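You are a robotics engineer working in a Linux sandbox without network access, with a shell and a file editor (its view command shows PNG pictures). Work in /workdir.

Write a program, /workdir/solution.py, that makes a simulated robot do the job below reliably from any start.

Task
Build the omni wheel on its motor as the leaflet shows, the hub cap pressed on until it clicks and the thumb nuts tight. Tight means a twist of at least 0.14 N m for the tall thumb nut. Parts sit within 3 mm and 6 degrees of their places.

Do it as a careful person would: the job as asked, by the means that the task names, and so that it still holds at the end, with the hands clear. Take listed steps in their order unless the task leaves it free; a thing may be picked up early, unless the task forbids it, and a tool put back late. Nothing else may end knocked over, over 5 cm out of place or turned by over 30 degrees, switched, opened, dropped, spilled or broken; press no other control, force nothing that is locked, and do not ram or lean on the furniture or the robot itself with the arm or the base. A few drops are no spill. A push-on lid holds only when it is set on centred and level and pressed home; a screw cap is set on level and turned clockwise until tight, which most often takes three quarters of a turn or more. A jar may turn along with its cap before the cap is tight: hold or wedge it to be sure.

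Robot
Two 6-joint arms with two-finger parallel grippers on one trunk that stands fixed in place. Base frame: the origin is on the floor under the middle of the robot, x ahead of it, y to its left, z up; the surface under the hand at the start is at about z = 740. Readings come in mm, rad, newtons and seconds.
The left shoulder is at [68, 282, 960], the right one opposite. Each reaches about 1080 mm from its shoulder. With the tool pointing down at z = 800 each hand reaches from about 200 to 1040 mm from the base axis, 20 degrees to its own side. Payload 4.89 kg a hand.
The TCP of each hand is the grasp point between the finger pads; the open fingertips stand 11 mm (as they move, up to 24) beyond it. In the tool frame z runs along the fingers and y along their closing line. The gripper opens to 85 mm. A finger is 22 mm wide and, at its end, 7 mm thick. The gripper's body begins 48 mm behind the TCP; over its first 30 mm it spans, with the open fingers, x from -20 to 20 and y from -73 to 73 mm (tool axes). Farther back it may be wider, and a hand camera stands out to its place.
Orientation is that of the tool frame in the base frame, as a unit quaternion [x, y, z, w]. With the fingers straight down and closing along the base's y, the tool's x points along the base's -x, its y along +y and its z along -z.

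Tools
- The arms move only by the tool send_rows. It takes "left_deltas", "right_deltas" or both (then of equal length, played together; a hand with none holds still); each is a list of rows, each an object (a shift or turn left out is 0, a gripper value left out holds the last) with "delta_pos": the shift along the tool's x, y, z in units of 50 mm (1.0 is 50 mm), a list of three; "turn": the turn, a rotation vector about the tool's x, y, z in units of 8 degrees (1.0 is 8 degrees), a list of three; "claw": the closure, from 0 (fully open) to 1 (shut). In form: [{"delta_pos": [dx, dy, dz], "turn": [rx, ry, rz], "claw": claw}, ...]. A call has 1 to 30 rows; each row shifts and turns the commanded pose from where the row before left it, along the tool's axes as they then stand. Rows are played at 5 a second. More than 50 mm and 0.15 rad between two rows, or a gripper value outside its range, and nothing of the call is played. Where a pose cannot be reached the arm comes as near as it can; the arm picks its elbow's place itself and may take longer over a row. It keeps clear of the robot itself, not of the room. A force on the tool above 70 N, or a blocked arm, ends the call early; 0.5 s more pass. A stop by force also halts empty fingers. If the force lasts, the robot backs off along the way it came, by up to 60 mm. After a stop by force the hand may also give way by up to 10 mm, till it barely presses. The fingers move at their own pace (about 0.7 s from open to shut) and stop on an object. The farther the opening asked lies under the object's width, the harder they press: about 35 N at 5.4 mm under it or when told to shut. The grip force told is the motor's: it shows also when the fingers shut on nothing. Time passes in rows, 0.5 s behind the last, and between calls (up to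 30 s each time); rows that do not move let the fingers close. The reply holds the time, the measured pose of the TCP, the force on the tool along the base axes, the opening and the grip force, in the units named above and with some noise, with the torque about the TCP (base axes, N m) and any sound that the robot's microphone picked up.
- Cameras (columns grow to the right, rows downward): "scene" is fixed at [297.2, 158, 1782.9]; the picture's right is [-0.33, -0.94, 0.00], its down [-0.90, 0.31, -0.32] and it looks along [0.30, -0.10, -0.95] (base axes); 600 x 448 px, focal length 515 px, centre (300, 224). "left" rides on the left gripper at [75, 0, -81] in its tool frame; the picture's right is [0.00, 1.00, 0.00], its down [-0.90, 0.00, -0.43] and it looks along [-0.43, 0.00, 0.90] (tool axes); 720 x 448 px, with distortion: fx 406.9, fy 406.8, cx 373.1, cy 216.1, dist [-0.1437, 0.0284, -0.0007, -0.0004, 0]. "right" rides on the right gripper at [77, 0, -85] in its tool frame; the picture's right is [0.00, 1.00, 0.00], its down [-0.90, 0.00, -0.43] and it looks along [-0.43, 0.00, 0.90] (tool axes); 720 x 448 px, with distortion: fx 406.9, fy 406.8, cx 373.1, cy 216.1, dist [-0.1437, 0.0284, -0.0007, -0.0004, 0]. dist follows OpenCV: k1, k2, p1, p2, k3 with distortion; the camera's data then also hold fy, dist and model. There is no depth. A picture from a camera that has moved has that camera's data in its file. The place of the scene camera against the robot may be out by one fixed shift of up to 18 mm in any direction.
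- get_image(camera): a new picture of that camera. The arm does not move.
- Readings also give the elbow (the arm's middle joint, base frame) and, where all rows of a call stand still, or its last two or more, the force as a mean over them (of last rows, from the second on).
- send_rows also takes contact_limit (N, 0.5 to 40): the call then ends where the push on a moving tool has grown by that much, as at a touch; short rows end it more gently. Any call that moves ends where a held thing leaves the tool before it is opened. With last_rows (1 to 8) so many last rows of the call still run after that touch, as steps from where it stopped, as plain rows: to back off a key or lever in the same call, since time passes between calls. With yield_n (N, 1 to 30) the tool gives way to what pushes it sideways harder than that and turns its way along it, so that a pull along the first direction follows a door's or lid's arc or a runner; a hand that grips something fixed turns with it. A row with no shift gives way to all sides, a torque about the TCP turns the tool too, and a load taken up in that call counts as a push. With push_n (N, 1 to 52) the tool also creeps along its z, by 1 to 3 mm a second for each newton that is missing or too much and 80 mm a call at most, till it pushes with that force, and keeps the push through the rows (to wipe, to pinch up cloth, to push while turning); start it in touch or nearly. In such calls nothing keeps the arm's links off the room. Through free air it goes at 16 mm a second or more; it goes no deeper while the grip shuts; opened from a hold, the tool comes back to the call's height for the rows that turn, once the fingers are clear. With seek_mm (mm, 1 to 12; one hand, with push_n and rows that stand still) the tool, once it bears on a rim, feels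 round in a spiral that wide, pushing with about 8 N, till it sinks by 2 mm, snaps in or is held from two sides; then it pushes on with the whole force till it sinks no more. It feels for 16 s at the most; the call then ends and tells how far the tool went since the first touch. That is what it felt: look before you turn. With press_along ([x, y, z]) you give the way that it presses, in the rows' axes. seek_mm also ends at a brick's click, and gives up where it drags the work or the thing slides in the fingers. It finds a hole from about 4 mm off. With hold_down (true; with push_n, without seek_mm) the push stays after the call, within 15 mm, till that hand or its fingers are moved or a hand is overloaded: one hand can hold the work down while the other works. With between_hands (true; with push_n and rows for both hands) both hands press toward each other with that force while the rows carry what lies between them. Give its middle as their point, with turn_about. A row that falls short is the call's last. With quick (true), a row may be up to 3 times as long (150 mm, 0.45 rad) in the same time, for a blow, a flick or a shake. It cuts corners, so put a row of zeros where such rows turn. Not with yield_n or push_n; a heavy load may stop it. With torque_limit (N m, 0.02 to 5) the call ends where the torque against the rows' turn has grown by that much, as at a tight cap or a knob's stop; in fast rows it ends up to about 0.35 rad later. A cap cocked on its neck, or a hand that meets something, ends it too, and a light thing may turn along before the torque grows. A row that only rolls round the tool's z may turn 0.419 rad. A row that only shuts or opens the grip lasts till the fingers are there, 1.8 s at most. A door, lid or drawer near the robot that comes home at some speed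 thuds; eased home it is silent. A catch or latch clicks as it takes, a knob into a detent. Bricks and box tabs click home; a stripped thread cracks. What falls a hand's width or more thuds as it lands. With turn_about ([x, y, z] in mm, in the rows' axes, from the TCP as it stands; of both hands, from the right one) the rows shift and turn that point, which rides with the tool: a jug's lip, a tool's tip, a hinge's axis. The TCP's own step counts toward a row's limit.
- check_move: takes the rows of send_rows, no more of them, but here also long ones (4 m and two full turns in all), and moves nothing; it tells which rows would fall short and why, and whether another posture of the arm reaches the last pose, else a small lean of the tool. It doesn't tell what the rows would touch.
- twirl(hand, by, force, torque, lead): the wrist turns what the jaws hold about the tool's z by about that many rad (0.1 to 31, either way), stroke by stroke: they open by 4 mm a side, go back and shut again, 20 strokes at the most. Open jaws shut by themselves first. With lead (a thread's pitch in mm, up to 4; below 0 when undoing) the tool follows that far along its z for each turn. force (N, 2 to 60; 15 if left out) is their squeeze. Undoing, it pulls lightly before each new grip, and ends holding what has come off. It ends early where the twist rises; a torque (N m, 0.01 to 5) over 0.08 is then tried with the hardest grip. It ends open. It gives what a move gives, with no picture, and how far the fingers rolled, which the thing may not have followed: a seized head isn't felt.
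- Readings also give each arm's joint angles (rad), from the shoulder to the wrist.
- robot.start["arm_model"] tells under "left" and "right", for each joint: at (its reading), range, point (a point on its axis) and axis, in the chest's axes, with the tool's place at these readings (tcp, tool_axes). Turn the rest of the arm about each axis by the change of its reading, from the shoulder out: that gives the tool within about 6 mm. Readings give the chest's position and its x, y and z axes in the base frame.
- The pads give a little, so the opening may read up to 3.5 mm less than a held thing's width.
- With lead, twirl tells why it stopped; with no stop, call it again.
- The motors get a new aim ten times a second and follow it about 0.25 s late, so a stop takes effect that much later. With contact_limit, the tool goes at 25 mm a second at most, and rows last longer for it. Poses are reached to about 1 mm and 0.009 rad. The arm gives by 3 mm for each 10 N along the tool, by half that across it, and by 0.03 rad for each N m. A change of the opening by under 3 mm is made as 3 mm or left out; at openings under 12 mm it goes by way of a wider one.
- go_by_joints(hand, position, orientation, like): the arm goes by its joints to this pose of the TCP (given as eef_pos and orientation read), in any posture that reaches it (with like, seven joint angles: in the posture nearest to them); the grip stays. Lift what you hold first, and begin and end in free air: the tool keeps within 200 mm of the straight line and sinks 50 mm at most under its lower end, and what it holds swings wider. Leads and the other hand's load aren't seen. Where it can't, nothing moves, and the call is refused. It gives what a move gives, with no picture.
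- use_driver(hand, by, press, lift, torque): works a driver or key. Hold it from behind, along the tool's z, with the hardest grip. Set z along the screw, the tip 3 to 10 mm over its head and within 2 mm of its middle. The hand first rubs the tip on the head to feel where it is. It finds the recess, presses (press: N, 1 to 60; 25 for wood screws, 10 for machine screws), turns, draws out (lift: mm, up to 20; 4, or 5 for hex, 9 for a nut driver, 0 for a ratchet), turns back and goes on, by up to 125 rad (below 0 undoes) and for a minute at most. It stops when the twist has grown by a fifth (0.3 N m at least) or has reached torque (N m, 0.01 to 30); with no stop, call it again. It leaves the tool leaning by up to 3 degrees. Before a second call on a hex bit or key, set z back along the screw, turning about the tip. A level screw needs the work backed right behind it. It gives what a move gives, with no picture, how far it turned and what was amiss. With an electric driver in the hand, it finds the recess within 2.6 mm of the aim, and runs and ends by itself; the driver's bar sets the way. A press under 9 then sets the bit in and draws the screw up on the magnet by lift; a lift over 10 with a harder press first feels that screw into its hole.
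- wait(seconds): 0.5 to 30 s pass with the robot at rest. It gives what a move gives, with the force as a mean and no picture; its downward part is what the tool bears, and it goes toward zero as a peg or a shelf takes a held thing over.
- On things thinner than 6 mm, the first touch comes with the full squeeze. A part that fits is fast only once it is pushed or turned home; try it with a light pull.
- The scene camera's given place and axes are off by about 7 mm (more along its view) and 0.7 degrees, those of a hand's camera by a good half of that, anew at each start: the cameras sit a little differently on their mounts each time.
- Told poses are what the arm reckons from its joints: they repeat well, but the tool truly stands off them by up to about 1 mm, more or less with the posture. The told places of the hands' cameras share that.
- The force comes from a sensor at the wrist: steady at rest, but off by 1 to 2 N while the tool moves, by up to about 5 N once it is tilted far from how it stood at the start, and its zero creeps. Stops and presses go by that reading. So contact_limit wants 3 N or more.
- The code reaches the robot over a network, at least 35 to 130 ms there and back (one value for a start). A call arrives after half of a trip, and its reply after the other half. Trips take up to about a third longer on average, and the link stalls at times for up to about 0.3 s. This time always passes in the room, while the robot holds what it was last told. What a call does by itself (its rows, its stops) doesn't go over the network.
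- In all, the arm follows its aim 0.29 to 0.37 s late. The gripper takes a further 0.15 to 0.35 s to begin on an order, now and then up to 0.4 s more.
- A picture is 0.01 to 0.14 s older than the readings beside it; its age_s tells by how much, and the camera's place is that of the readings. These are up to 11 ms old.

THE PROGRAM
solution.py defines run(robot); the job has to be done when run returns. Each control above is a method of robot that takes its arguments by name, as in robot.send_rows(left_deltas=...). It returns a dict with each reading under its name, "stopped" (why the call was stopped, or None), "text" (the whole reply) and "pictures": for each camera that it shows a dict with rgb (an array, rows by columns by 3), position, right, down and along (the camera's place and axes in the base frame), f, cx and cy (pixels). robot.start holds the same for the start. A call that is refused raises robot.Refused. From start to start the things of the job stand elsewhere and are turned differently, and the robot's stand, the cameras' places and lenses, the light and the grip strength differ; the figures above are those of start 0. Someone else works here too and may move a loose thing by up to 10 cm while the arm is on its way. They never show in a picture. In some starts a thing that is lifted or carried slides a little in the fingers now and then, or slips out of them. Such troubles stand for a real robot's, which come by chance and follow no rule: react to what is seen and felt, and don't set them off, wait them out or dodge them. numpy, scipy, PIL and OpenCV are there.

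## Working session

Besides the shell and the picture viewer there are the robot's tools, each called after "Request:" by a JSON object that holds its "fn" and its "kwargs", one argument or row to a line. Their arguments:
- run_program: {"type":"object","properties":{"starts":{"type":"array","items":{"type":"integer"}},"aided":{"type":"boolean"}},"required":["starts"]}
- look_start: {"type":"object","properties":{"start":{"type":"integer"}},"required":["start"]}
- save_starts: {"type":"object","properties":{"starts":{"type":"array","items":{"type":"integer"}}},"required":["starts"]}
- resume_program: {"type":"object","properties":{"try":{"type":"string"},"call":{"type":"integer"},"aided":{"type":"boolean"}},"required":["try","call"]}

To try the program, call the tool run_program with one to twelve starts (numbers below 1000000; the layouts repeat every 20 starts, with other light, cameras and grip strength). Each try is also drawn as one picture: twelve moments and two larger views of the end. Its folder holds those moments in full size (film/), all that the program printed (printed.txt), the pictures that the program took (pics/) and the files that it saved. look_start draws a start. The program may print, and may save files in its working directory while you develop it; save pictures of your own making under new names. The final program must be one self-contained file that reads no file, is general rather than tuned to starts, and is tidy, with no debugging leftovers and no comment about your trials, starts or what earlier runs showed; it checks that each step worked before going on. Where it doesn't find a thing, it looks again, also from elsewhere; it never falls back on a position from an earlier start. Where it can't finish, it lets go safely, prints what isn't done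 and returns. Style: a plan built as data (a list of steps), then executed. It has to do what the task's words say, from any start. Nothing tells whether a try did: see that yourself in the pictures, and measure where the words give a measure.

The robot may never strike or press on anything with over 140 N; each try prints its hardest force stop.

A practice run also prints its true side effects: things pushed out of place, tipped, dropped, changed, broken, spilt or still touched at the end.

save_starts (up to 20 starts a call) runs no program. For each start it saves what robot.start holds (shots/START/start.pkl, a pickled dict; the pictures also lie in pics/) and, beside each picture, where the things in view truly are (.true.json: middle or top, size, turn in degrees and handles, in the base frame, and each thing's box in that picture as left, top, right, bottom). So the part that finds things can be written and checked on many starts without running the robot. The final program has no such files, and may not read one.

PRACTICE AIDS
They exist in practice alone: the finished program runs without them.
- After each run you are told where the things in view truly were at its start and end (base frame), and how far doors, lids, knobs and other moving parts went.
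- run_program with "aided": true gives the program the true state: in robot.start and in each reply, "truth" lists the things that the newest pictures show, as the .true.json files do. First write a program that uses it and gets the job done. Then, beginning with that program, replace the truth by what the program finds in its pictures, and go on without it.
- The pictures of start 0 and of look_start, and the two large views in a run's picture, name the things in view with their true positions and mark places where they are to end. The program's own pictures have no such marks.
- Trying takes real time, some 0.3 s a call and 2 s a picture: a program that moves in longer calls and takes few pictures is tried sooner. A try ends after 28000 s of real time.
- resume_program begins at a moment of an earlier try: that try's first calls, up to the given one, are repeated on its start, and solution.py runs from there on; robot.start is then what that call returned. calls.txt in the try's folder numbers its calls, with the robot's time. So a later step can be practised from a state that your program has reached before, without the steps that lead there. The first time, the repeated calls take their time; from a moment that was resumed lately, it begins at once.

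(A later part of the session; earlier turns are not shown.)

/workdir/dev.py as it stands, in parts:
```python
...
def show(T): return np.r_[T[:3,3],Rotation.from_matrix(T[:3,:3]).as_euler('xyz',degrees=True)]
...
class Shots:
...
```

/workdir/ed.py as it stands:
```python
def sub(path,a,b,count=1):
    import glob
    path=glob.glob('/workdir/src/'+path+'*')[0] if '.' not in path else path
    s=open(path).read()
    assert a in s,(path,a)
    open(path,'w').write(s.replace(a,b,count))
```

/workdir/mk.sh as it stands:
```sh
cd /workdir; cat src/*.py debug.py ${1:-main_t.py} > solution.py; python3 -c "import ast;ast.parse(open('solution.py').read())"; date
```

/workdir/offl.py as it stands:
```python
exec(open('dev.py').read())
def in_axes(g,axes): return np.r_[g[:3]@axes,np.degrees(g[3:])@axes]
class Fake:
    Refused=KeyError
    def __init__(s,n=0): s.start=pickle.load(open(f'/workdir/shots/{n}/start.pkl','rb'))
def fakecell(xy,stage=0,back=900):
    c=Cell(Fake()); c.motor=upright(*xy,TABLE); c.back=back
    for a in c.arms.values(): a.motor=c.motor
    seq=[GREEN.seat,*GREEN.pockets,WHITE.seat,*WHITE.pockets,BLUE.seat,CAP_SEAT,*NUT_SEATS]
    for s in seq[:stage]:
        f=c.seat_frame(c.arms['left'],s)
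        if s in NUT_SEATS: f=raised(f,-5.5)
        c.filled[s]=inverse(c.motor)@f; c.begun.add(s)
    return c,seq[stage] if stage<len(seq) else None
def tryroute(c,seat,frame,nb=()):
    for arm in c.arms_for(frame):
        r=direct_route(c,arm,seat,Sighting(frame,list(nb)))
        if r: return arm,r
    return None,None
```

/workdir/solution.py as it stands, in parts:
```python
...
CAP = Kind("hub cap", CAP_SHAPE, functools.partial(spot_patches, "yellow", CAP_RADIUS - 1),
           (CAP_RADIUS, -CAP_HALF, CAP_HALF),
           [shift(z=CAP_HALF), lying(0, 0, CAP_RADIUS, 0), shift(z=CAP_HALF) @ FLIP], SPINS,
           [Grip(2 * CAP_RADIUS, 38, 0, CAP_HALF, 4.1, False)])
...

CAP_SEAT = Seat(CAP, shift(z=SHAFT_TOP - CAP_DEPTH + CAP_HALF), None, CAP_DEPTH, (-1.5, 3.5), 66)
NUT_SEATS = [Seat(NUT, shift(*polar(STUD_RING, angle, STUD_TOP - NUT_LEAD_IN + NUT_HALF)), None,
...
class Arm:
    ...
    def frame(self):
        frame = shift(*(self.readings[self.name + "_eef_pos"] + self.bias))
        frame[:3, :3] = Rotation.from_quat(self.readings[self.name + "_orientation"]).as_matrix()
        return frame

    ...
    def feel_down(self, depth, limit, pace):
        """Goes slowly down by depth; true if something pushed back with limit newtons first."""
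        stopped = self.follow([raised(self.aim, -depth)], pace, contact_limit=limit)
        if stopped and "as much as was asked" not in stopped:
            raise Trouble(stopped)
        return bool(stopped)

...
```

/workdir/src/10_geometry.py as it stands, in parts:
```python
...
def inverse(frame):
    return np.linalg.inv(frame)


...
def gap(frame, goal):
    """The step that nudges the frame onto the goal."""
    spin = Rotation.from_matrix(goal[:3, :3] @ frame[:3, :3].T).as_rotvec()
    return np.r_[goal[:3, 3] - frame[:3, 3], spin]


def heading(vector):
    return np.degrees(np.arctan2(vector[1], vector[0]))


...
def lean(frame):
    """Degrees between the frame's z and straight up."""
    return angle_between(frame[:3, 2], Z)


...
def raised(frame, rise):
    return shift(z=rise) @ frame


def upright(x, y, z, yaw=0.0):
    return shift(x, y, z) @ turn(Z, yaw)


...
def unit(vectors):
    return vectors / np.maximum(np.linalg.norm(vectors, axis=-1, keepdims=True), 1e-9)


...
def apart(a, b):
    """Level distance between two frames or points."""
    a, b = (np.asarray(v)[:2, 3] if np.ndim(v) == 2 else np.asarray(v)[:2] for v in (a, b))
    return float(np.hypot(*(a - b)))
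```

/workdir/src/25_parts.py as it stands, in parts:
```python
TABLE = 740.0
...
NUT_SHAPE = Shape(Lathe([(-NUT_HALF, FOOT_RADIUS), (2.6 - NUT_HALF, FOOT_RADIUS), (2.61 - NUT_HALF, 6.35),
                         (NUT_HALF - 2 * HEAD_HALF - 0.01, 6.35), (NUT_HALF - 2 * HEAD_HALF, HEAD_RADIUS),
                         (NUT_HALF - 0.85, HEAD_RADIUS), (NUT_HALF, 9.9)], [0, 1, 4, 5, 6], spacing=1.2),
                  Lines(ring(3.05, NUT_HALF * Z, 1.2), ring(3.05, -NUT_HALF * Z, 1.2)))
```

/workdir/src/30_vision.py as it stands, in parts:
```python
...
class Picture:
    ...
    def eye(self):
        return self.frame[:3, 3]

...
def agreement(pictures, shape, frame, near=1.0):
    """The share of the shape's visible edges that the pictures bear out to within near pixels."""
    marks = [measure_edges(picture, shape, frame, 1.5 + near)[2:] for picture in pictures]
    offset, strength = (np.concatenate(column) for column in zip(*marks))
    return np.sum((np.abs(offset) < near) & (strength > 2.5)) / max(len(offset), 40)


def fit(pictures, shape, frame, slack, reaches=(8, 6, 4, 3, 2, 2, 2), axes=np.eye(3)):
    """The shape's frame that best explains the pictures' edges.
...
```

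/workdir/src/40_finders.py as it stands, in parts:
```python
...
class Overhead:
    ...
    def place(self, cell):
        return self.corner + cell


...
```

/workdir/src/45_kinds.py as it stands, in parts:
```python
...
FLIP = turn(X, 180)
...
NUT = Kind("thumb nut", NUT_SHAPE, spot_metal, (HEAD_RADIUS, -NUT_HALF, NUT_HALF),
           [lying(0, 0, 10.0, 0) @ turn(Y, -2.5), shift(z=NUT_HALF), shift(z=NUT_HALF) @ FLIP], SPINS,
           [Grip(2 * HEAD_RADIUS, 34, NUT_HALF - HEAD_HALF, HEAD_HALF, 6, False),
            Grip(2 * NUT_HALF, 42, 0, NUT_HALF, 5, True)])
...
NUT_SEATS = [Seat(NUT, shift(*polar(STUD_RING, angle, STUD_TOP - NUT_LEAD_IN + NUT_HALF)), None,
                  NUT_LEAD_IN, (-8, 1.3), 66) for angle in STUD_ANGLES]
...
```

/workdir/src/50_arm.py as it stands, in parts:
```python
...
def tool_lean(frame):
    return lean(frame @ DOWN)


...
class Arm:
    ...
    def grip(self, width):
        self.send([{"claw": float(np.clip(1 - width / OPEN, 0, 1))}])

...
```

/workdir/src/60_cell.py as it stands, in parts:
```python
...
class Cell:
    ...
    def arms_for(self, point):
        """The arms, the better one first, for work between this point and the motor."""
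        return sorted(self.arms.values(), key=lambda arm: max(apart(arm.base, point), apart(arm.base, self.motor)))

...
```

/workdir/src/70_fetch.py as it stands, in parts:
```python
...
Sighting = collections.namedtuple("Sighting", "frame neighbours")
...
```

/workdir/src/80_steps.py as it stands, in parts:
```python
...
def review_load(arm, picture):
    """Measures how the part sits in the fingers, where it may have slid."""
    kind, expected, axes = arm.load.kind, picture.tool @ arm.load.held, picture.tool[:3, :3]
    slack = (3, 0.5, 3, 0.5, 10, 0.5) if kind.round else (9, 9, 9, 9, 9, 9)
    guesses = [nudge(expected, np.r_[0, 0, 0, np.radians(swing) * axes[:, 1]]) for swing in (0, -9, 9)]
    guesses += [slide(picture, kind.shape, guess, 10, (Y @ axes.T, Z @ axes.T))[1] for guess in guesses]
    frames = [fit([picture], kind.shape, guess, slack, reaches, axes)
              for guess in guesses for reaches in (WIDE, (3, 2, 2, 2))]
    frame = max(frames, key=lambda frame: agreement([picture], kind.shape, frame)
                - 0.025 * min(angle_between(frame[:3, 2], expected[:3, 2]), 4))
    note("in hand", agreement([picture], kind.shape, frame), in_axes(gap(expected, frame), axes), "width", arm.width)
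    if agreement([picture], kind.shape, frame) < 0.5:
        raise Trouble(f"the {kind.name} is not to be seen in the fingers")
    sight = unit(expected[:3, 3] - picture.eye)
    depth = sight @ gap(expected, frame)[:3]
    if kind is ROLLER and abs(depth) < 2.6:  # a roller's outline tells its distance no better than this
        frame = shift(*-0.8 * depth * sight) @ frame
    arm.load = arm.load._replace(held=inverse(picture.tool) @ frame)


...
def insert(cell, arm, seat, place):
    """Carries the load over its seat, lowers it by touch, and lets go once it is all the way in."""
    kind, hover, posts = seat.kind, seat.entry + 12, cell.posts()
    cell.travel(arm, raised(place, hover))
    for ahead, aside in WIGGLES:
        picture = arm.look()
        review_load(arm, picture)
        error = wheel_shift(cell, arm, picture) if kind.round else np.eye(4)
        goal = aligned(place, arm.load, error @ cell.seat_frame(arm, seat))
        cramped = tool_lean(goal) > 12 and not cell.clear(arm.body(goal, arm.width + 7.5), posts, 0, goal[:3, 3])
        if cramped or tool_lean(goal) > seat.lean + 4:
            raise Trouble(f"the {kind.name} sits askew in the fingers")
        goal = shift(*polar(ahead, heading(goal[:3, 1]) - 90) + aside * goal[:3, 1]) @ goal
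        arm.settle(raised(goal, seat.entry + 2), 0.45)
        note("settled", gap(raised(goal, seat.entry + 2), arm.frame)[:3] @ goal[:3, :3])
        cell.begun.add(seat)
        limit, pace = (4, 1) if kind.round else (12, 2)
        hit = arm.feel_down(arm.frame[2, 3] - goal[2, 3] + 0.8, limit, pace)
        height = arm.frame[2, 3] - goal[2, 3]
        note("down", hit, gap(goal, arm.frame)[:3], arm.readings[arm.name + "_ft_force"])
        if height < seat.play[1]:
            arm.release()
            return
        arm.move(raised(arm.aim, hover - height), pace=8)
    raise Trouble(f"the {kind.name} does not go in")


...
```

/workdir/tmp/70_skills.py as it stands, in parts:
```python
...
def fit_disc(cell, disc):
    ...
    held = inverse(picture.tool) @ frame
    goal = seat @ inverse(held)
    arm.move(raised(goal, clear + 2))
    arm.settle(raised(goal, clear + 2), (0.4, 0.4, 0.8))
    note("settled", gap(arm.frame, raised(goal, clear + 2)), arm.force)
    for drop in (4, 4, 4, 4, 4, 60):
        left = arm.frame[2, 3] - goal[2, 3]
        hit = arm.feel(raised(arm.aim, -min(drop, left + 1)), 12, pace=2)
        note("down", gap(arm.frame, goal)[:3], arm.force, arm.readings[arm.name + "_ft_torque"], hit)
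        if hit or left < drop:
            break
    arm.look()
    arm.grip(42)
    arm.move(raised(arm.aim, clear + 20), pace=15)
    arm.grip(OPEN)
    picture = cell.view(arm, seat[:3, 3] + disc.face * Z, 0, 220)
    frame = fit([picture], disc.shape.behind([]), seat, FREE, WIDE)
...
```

```bash
cd /workdir && python3 - <<'E'
exec(open('ed.py').read())
sub('80','- 0.025 * min(','- 0.04 * min(')
E
cat > tmp/c7.py <<'E'
exec(open('offl.py').read())
import re
num=lambda t:np.array([float(x) for x in re.findall(r'-?\d+\.?\d*',t)])
def fr(v):
    T=np.eye(4);T[:3,3]=v[:3];T[:3,:3]=Rotation.from_euler('xyz',v[3:],degrees=True).as_matrix();return T
for s in (21,23,26,27,28):
    run=f'013_start{s}'; S=Shots(run); L=open(f'runs/{run}/printed.txt').read().split('\n'); k=0
    motor=fr(num([l for l in L if 'left mount' in l][0].split('motor')[1].split(']')[0]))
    for l in L:
        m=re.match(r'\[c\d+ p(\d+) t\d+\] (two views|seated thumb nut)',l)
        if not m: continue
        p=int(m.group(1))
        if m.group(2)=='two views':
            k+=1
            if k>4: continue
            F=fr(num(l.split('views')[1].split(']')[0])); pics=[S[p-1],S[p]]
            fs=[fit(pics,NUT_SHAPE,g,(5,5,5,10,10,10),(4,3,2,2,2)) for g in (F,F@FLIP)]
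            print(s,p,'two',l.split(']',2)[2],'->',show(fs[0])[:3]-F[:3,3],round(lean(fs[0]),1),np.array([agreement([q],NUT_SHAPE,fs[0]) for q in pics]),round(agreement(pics,NUT_SHAPE,fs[1]),2))
        else:
            pic=S[p]; out=[]
            for seat in NUT_SEATS:
                exp=motor@seat.frame
                frames=[fit([pic],NUT_SHAPE,raised(exp,r),(.2,.2,5,2,2,2),(4,3,2,2,2)) for r in np.arange(0,-8,-3)]
                f=max(frames,key=lambda f:agreement([pic],NUT_SHAPE,f)); out.append((gap(exp,f)[:3].round(1).tolist(),round(float(agreement([pic],NUT_SHAPE,f)),2)))
            print(s,p,l.split(']',1)[1],out)
E
python3 tmp/c7.py; grep -n "twirl\|gap under" runs/013_start2[67]/printed.txt | cut -c1-200 | tail -32
```

```text
21 33 two  171.69 [0.83 0.79] [0.81 0.52] -> [-0.26  0.   -0.07] 87.4 [0.83 0.86] 0.55
21 36 two  -71.58 [0.92 0.86] [0.89 0.5 ] -> [ 0.09 -0.36  0.18] 87.1 [0.89 0.86] 0.44
21 38  seated thumb nut True [0.21 0.31 0.46] 0.32 0.85 [([0.2, 0.3, 0.4], 0.86), ([0.0, -0.0, -5.1], 0.15), ([-0.0, -0.0, -3.3], 0.13)]
21 39  seated thumb nut True [ 0.19  0.29 -4.97] 0.35 0.86 [([0.2, 0.3, -5.1], 0.87), ([0.0, 0.0, 0.5], 0.17), ([0.0, 0.0, -5.6], 0.13)]
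21 41 two  179.19 [0.89 0.77] [0.83 0.54] -> [-0.19  0.02 -0.19] 87.8 [0.79 0.8 ] 0.62
21 44 two  110.7 [0.85 0.82] [0.84 0.45] -> [-0.07  0.2  -0.13] 87.6 [0.86 0.79] 0.64
23 19 two  167.07 [0.86 0.95] [0.9 0.9] -> [ 0.41  0.39 -1.16] 93.3 [0.17 0.21] 0.2
23 34 two  3.89 [0.73 0.81] [0.77 0.4 ] -> [ 0.42 -0.02  0.18] 87.0 [0.67 0.82] 0.37
23 37 two  -170.05 [0.73 0.78] [0.75 0.44] -> [-0.3  -0.07  0.09] 87.3 [0.67 0.81] 0.5
23 40 two  -170.34 [0.86 0.74] [0.81 0.51] -> [-0.33 -0.08  0.15] 87.1 [0.8  0.79] 0.54
26 34 two  -11.07 [0.85 0.84] [0.84 0.4 ] -> [ 0.44 -0.12  0.16] 87.0 [0.82 0.83] 0.45
26 36  seated thumb nut True [0.01 0.02 1.07] 0.25 0.84 [([-0.3, 0.5, 2.5], 0.81), ([-0.1, 0.0, 1.4], 0.15), ([-0.0, 0.0, -0.6], 0.1)]
26 37  seated thumb nut True [ 0.07  0.07 -5.  ] 0.29 0.84 [([0.1, 0.1, -5.0], 0.85), ([0.0, 0.0, -0.7], 0.12), ([0.0, -0.0, 1.0], 0.1)]
26 39 two  77.82 [0.88 0.87] [0.88 0.52] -> [ 0.09  0.21 -0.09] 87.3 [0.86 0.83] 0.56
26 41  seated thumb nut True [0.1  0.11 1.1 ] 0.72 0.81 [([0.1, 0.2, -5.1], 0.73), ([0.1, 0.2, 1.0], 0.86), ([0.0, -0.0, -0.7], 0.14)]
26 42  seated thumb nut True [ 0.11  0.15 -5.  ] 0.69 0.79 [([0.1, 0.2, -5.1], 0.74), ([0.1, 0.2, -5.0], 0.83), ([-0.0, -0.0, -0.5], 0.13)]
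26 46 two  -8.54 [0.91 0.91] [0.91 0.39] -> [ 0.35 -0.04  0.05] 87.2 [0.94 0.86] 0.56
26 49 two  -177.51 [0.91 0.79] [0.85 0.54] -> [-0.35  0.05  0.07] 87.6 [0.84 0.76] 0.52
26 51  seated thumb nut True [0.12 0.17 0.86] 0.66 0.72 [([0.0, 0.2, -5.0], 0.72), ([0.1, 0.2, -5.0], 0.87), ([0.1, 0.1, 0.7], 0.85)]
26 52  seated thumb nut True [ 0.1   0.14 -5.35] 0.69 0.73 [([0.0, 0.2, -5.3], 0.77), ([0.1, 0.1, -5.2], 0.91), ([0.1, 0.1, -5.5], 0.83)]
26 53  seated thumb nut True [ 0.13  0.23 -4.9 ] 0.3 0.85 [([0.1, 0.2, -5.0], 0.85), ([0.2, 0.1, -4.7], 0.83), ([0.4, 0.2, -5.2], 0.83)]
26 54  seated thumb nut True [ 0.04  0.05 -5.06] 0.57 0.82 [([0.1, 0.1, -5.2], 0.72), ([0.0, 0.1, -5.1], 0.83), ([0.1, 0.0, -5.3], 0.79)]
27 29 two  114.69 [0.77 0.98] [0.85 0.88] -> [-1.45 -0.76  3.22] 3.1 [0.3  0.19] 0.21
27 35 two  -6.3 [0.78 0.81] [0.8  0.38] -> [ 0.41 -0.08  0.18] 86.9 [0.77 0.81] 0.38
27 37  seated thumb nut True [ 0.1  -0.1   0.38] 0.5 0.83 [([-0.5, 0.4, 0.0], 0.77), ([0.1, -0.0, -0.2], 0.15), ([0.0, -0.0, -0.2], 0.1)]
27 38  seated thumb nut True [ 0.06  0.07 -5.08] 0.51 0.77 [([0.0, 0.1, -5.1], 0.79), ([-0.0, -0.0, -1.4], 0.13), ([-0.1, -0.0, -3.1], 0.13)]
27 40 two  49.87 [0.72 0.69] [0.7  0.42] -> [ 0.19  0.15 -0.12] 87.4 [0.69 0.65] 0.53
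27 43  seated thumb nut True [0.09 0.1  1.08] 0.96 0.74 [([0.1, 0.2, -5.0], 0.63), ([0.1, 0.2, 1.2], 0.81), ([-0.0, -0.0, 0.2], 0.14)]
27 44  seated thumb nut True [ 0.06  0.03 -5.13] 2.07 0.78 [([0.1, 0.2, -5.3], 0.67), ([0.1, 0.2, -5.0], 0.8), ([-0.0, -0.0, 1.1], 0.15)]
27 48 two  -70.48 [0.91 0.86] [0.88 0.47] -> [ 0.05 -0.35  0.08] 86.5 [0.88 0.79] 0.47
27 50  seated thumb nut True [-0.17  0.16 -0.14] 0.54 0.84 [([-0.4, 0.6, -6.5], 0.79), ([-0.7, 0.5, -6.2], 0.76), ([-0.6, 0.6, -0.5], 0.8)]
27 51  seated thumb nut True [-0.06 -0.12 -5.02] 2.04 0.76 [([-0.1, -0.3, -4.8], 0.65), ([-0.0, -0.2, -4.7], 0.78), ([-0.1, -0.0, -5.1], 0.81)]
27 52  seated thumb nut True [-0.04 -0.08 -5.45] 0.6 0.78 [([-0.1, -0.1, -5.4], 0.82), ([0.1, 0.1, -5.1], 0.75), ([-0.0, 0.0, -5.6], 0.74)]
27 53  seated thumb nut True [-0.05 -0.13 -5.71] 1.9 0.85 [([-0.1, -0.2, -5.8], 0.67), ([-0.1, -0.0, -5.5], 0.79), ([-0.2, -0.1, -6.1], 0.82)]
28 34 two  50.08 [0.84 0.87] [0.85 0.53] -> [0.24 0.31 0.2 ] 86.9 [0.84 0.88] 0.46
28 37 two  -100.19 [0.85 0.84] [0.84 0.4 ] -> [-0.13 -0.37  0.14] 87.2 [0.89 0.81] 0.56
28 40 two  -100.44 [0.76 0.85] [0.8  0.45] -> [-0.12 -0.35  0.08] 87.5 [0.79 0.77] 0.53
28 43 two  -100.71 [0.84 0.83] [0.84 0.39] -> [-0.12 -0.35  0.13] 87.5 [0.83 0.78] 0.51
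28 45  seated thumb nut True [ 0.14 -0.12  0.73] 0.2 0.87 [([0.3, -0.4, 0.9], 0.85), ([-0.1, 0.0, 0.0], 0.12), ([0.0, 0.0, -3.0], 0.1)]
28 46  seated thumb nut True [ 0.18 -0.2  -5.44] 0.24 0.85 [([0.4, -0.5, -5.3], 0.81), ([-0.0, 0.0, 0.1], 0.14), ([0.0, -0.0, -2.6], 0.1)]
28 62  seated thumb nut True [ 0.09 -0.05  0.89] 0.15 0.91 [([0.1, -0.4, -5.0], 0.85), ([0.3, -0.3, 0.9], 0.88), ([0.0, -0.0, -4.5], 0.12)]
28 63  seated thumb nut True [-0.03  0.06 -5.26] 0.15 0.88 [([0.1, -0.2, -5.2], 0.84), ([0.2, -0.2, -5.2], 0.85), ([-0.0, 0.0, -1.8], 0.11)]
runs/013_start26/printed.txt:156:[c320 p52 t1123] twirl the twist at the wrist rose to the torque asked for [-0.27  0.07  0.43] 21.31 31.6 0.37
runs/013_start26/printed.txt:158:[c324 p53 t1129] gap under 0.09 ['snap']
runs/013_start26/printed.txt:161:[c329 p53 t1150]    >> twirl fingers rolled: 0.0 | strokes: 2 | stopped: the twist at the wrist rose to the torque asked for
runs/013_start26/printed.txt:162:[c329 p53 t1150] twirl the twist at the wrist rose to the torque asked for [-0.22 -0.06 -0.47] 20.69 31.6 0.36
runs/013_start26/printed.txt:164:[c333 p54 t1157] gap under -0.07 ['snap']
runs/013_start27/printed.txt:91:[c194 p37 t462]    >> twirl fingers rolled: 18.85 | strokes: 7
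runs/013_start27/printed.txt:92:[c194 p37 t462] twirl None [ 0.06  0.64 -1.72] -151.25 31.6 -2.64
runs/013_start27/printed.txt:93:[c196 p37 t526]    >> twirl fingers rolled: 15.708 | strokes: 6
runs/013_start27/printed.txt:94:[c196 p37 t526] twirl None [-0.74  0.84 -1.32] -151.44 31.6 -2.65
runs/013_start27/printed.txt:95:[c198 p37 t561]    >> twirl fingers rolled: 3.159 | strokes: 4 | stopped: the twist at the wrist rose to the torque asked for
runs/013_start27/printed.txt:96:[c198 p37 t561] twirl the twist at the wrist rose to the torque asked for [ 0.36  0.24 -0.32] 11.89 31.2 0.21
runs/013_start27/printed.txt:98:[c202 p38 t567] gap under 0.18 ['snap']
runs/013_start27/printed.txt:118:[c242 p43 t696]    >> twirl fingers rolled: 18.85 | strokes: 7
runs/013_start27/printed.txt:119:[c242 p43 t696] twirl None [-0.03  0.08 -0.82] -151.68 31.6 -2.65
runs/013_start27/printed.txt:120:[c244 p43 t760]    >> twirl fingers rolled: 15.708 | strokes: 6
runs/013_start27/printed.txt:121:[c244 p43 t760] twirl None [ 0.27  0.48 -1.92] -151.73 31.6 -2.65
runs/013_start27/printed.txt:122:[c246 p43 t794]    >> twirl fingers rolled: 3.159 | strokes: 4 | stopped: the twist at the wrist rose to the torque asked for
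runs/013_start27/printed.txt:123:[c246 p43 t794] twirl the twist at the wrist rose to the torque asked for [-0.23  0.78  0.38] 12.16 31.2 0.21
runs/013_start27/printed.txt:125:[c250 p44 t800] gap under 0.14 ['snap']
runs/013_start27/printed.txt:142:[c282 p50 t933]    >> twirl fingers rolled: 18.85 | strokes: 7
runs/013_start27/printed.txt:143:[c282 p50 t933] twirl None [ 0.24  0.3  -2.52] -150.94 30.4 -2.64
runs/013_start27/printed.txt:144:[c284 p50 t997]    >> twirl fingers rolled: 15.708 | strokes: 6
runs/013_start27/printed.txt:145:[c284 p50 t997] twirl None [-0.26 -0.3  -2.32] -150.78 31.6 -2.63
runs/013_start27/printed.txt:146:[c286 p50 t1033]    >> twirl fingers rolled: 3.159 | strokes: 4 | stopped: the twist at the wrist rose to the torque asked for
runs/013_start27/printed.txt:147:[c286 p50 t1033] twirl the twist at the wrist rose to the torque asked for [ 0.34  0.1  -0.32] 7.9 31.2 0.14
runs/013_start27/printed.txt:149:[c290 p51 t1039] gap under 0.24 ['snap']
runs/013_start27/printed.txt:152:[c295 p51 t1059]    >> twirl fingers rolled: 0.0 | strokes: 2 | stopped: the twist at the wrist rose to the torque asked for
runs/013_start27/printed.txt:153:[c295 p51 t1059] twirl the twist at the wrist rose to the torque asked for [-0.24  0.04  0.38] 28.84 30.4 0.5
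runs/013_start27/printed.txt:155:[c299 p52 t1066] gap under -0.19 ['snap']
runs/013_start27/printed.txt:158:[c304 p52 t1087]    >> twirl fingers rolled: 0.0 | strokes: 2 | stopped: the twist at the wrist rose to the torque asked for
runs/013_start27/printed.txt:159:[c304 p52 t1087] twirl the twist at the wrist rose to the torque asked for [ 0.17 -0.12 -0.32] 24.11 31.2 0.42
runs/013_start27/printed.txt:161:[c308 p53 t1093] gap under -0.45 ['snap']
```

```bash
cd /workdir && cat > tmp/c8.py <<'E'
exec(open('offl.py').read())
note=lambda *a:None
rng=np.random.default_rng(1)
res=collections.Counter(); t0=time.time()
for trial in range(70):
    xy=(555+50*rng.integers(4),-10+50*rng.integers(5)); stage=16+rng.integers(3)
    c,seat=fakecell(xy,stage,back=xy[0]+260)
    while True:
        p=np.array([rng.uniform(310,min(870,xy[0]+230)),rng.uniform(-440,70)])
        if apart(p,xy)>95: break
    f=upright(*p,TABLE,rng.uniform(0,360))@NUT.rests[0]
    c.free_spot=lambda arm: np.r_[c.motor[:2,3]+220*unit(arm.base[:2]-c.motor[:2,3])+rng.uniform(-70,70,2),TABLE]
    t=time.time(); out='none'
    for planner,arm in itertools.product((direct_route,relay_route),c.arms_for(p)):
        r=planner(c,arm,seat,Sighting(f,[]))
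        if r: out=planner.__name__; break
    res[out]+=1
    if out!='direct_route':
        g=r and r.place@inverse(r.grasp)@f
        print(xy,stage,p.round(),round(heading(f[:3,2])),round(apart(p,xy)),out,arm.name,r and (r.grip.ends,round(tool_lean(r.grasp)),round(tool_lean(r.place)),round(lean(g))),round(time.time()-t,1))
print(res,time.time()-t0)
E
python3 tmp/c8.py
```

```text
(np.int64(705), np.int64(40)) 18 [ 853. -177.] 42 263 relay_route right (True, 2, 2, 87) 3.4
(np.int64(655), np.int64(40)) 18 [854. -45.] -75 216 relay_route right (False, 2, 2, 87) 3.4
(np.int64(605), np.int64(40)) 18 [754.  39.] 8 149 relay_route left (False, 2, 2, 87) 2.4
(np.int64(605), np.int64(-10)) 16 [ 353. -330.] 149 407 relay_route right (True, 15, 2, 87) 2.6
(np.int64(555), np.int64(40)) 17 [ 725. -226.] 30 316 relay_route right (True, 2, 2, 87) 3.3
(np.int64(705), np.int64(-10)) 17 [ 850. -111.] -19 177 relay_route right (True, 2, 2, 87) 3.8
(np.int64(555), np.int64(90)) 16 [ 389. -299.] -162 423 relay_route right (True, 2, 2, 87) 2.9
(np.int64(605), np.int64(90)) 18 [ 817. -206.] -59 365 relay_route right (False, 2, 3, 87) 3.7
Counter({'direct_route': 62, 'relay_route': 8}) 36.29833912849426
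```

```bash
cd /workdir && python3 - <<'E'
exec(open('ed.py').read())
sub('80','''        hit = arm.feel_down(arm.frame[2, 3] - goal[2, 3] + 0.8, limit, pace)
''','''        end = 2.2 if kind is CAP else -0.8  # the cap is left loose, to be pressed home afterwards
        arm.feel_down(arm.frame[2, 3] - goal[2, 3] - end, limit, pace)
''')
sub('80','note("down", hit, gap','note("down", gap')
sub('45','CAP_DEPTH, (-1.5, 3.5), 66)','CAP_DEPTH, (-1.5, 4), 66)')
E
echo "DTRIES=5" > main_t.py; sh mk.sh; python3 -c "
import ast,builtins
t=ast.parse(open('/workdir/solution.py').read())
d={n.id for n in ast.walk(t) if isinstance(n,ast.Name) and isinstance(n.ctx,ast.Store)}|{n.name for n in ast.walk(t) if isinstance(n,(ast.FunctionDef,ast.ClassDef))}|{a.arg for n in ast.walk(t) if isinstance(n,ast.arguments) for a in n.args+n.kwonlyargs+[x for x in (n.vararg,n.kwarg) if x]}|{(a.asname or a.name) for n in ast.walk(t) if isinstance(n,(ast.Import,ast.ImportFrom)) for a in n.names}|{n.name for n in ast.walk(t) if isinstance(n,ast.ExceptHandler)}
print({n.id for n in ast.walk(t) if isinstance(n,ast.Name) and n.id not in d and not hasattr(builtins,n.id)})"; sed -n '/^def take/,$p' src/70_fetch.py; sed -n '/^def insert/,/^def shows/p' src/80_steps.py
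```

```text
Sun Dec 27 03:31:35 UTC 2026
{'BLOB', 'NCALL', 'custom'}
def take(cell, arm, kind, frame, route):
    grip = route.grip
    note("route", route.effort, "grasp", route.grasp, "place", route.place, "lean", tool_lean(route.grasp), tool_lean(route.place))
    cell.spurned.append(route.grasp)
    cell.leads[kind].insert(0, Lead(frame[:3, 3], True))
    come_down(cell, arm, route.grasp, grip.opening)
    arm.grip(0)
    note("gripped", arm.width, arm.readings[arm.name + "_grasp_force"], arm.readings[arm.name + "_ft_force"])
    if not grip.width - 3.5 < arm.width < grip.width + 1.5:
        raise Trouble(f"the fingers did not get hold of the {kind.name}")
    cell.spurned.pop()
    cell.leads[kind].pop(0)
    held = inverse(arm.frame) @ frame
    arm.load = Load(kind, grip, shift(y=-carry(held, grip.at * Z)[1]) @ held, arm.frame)
    arm.move(raised(arm.aim, 16), pace=8)


def put_down(cell, arm, place):
    """Sets the load down on the table and keeps a lead to it."""
    kind, point = arm.load.kind, (place @ arm.load.held)[:3, 3]
    cell.travel(arm, raised(place, 24))
    arm.feel_down(30, 4, pace=2)
    arm.release()
    cell.leads[kind].insert(0, Lead(point, True))


def fetch(cell, seat):
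    """Finds a part for the seat and picks it up. Gives the arm and the tool frame that seats the part."""
    kind, relays = seat.kind, 0
    for lead in search(cell, kind):
        arm = cell.arms_for(lead.point)[0]
        sighting = examine(cell, arm, kind, lead) if apart(arm.base, lead.point) < 1050 else None
        for planner, other in itertools.product((direct_route, relay_route), cell.arms_for(lead.point)):
            route = sighting and planner(cell, other, seat, sighting)
            if route and other is not arm:
                arm, sighting = other, examine(cell, other, kind, lead._replace(point=sighting.frame[:3, 3]))
                route = sighting and planner(cell, arm, seat, sighting)
            if route:
                take(cell, arm, kind, sighting.frame, route)
                if planner is direct_route:
                    return arm, route.place
                put_down(cell, arm, route.place)
                relays += 1
                break
        if relays > 3:
            break
    raise Trouble(f"no {kind.name} to be had")
def insert(cell, arm, seat, place):
    """Carries the load over its seat, lowers it by touch, and lets go once it is all the way in."""
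    kind, hover, posts = seat.kind, seat.entry + 12, cell.posts()
    cell.travel(arm, raised(place, hover))
    for ahead, aside in WIGGLES:
        picture = arm.look()
        review_load(arm, picture)
        error = wheel_shift(cell, arm, picture) if kind.round else np.eye(4)
        goal = aligned(place, arm.load, error @ cell.seat_frame(arm, seat))
        cramped = tool_lean(goal) > 12 and not cell.clear(arm.body(goal, arm.width + 7.5), posts, 0, goal[:3, 3])
        if cramped or tool_lean(goal) > seat.lean + 4:
            raise Trouble(f"the {kind.name} sits askew in the fingers")
        goal = shift(*polar(ahead, heading(goal[:3, 1]) - 90) + aside * goal[:3, 1]) @ goal
        arm.settle(raised(goal, seat.entry + 2), 0.45)
        note("settled", gap(raised(goal, seat.entry + 2), arm.frame)[:3] @ goal[:3, :3])
        cell.begun.add(seat)
        limit, pace = (4, 1) if kind.round else (12, 2)
        end = 2.2 if kind is CAP else -0.8  # the cap is left loose, to be pressed home afterwards
        arm.feel_down(arm.frame[2, 3] - goal[2, 3] - end, limit, pace)
        height = arm.frame[2, 3] - goal[2, 3]
        note("down", gap(goal, arm.frame)[:3], arm.readings[arm.name + "_ft_force"])
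        if height < seat.play[1]:
            arm.release()
            return
        arm.move(raised(arm.aim, hover - height), pace=8)
    raise Trouble(f"the {kind.name} does not go in")


def shows_seated(cell, arm, seat, picture):
```

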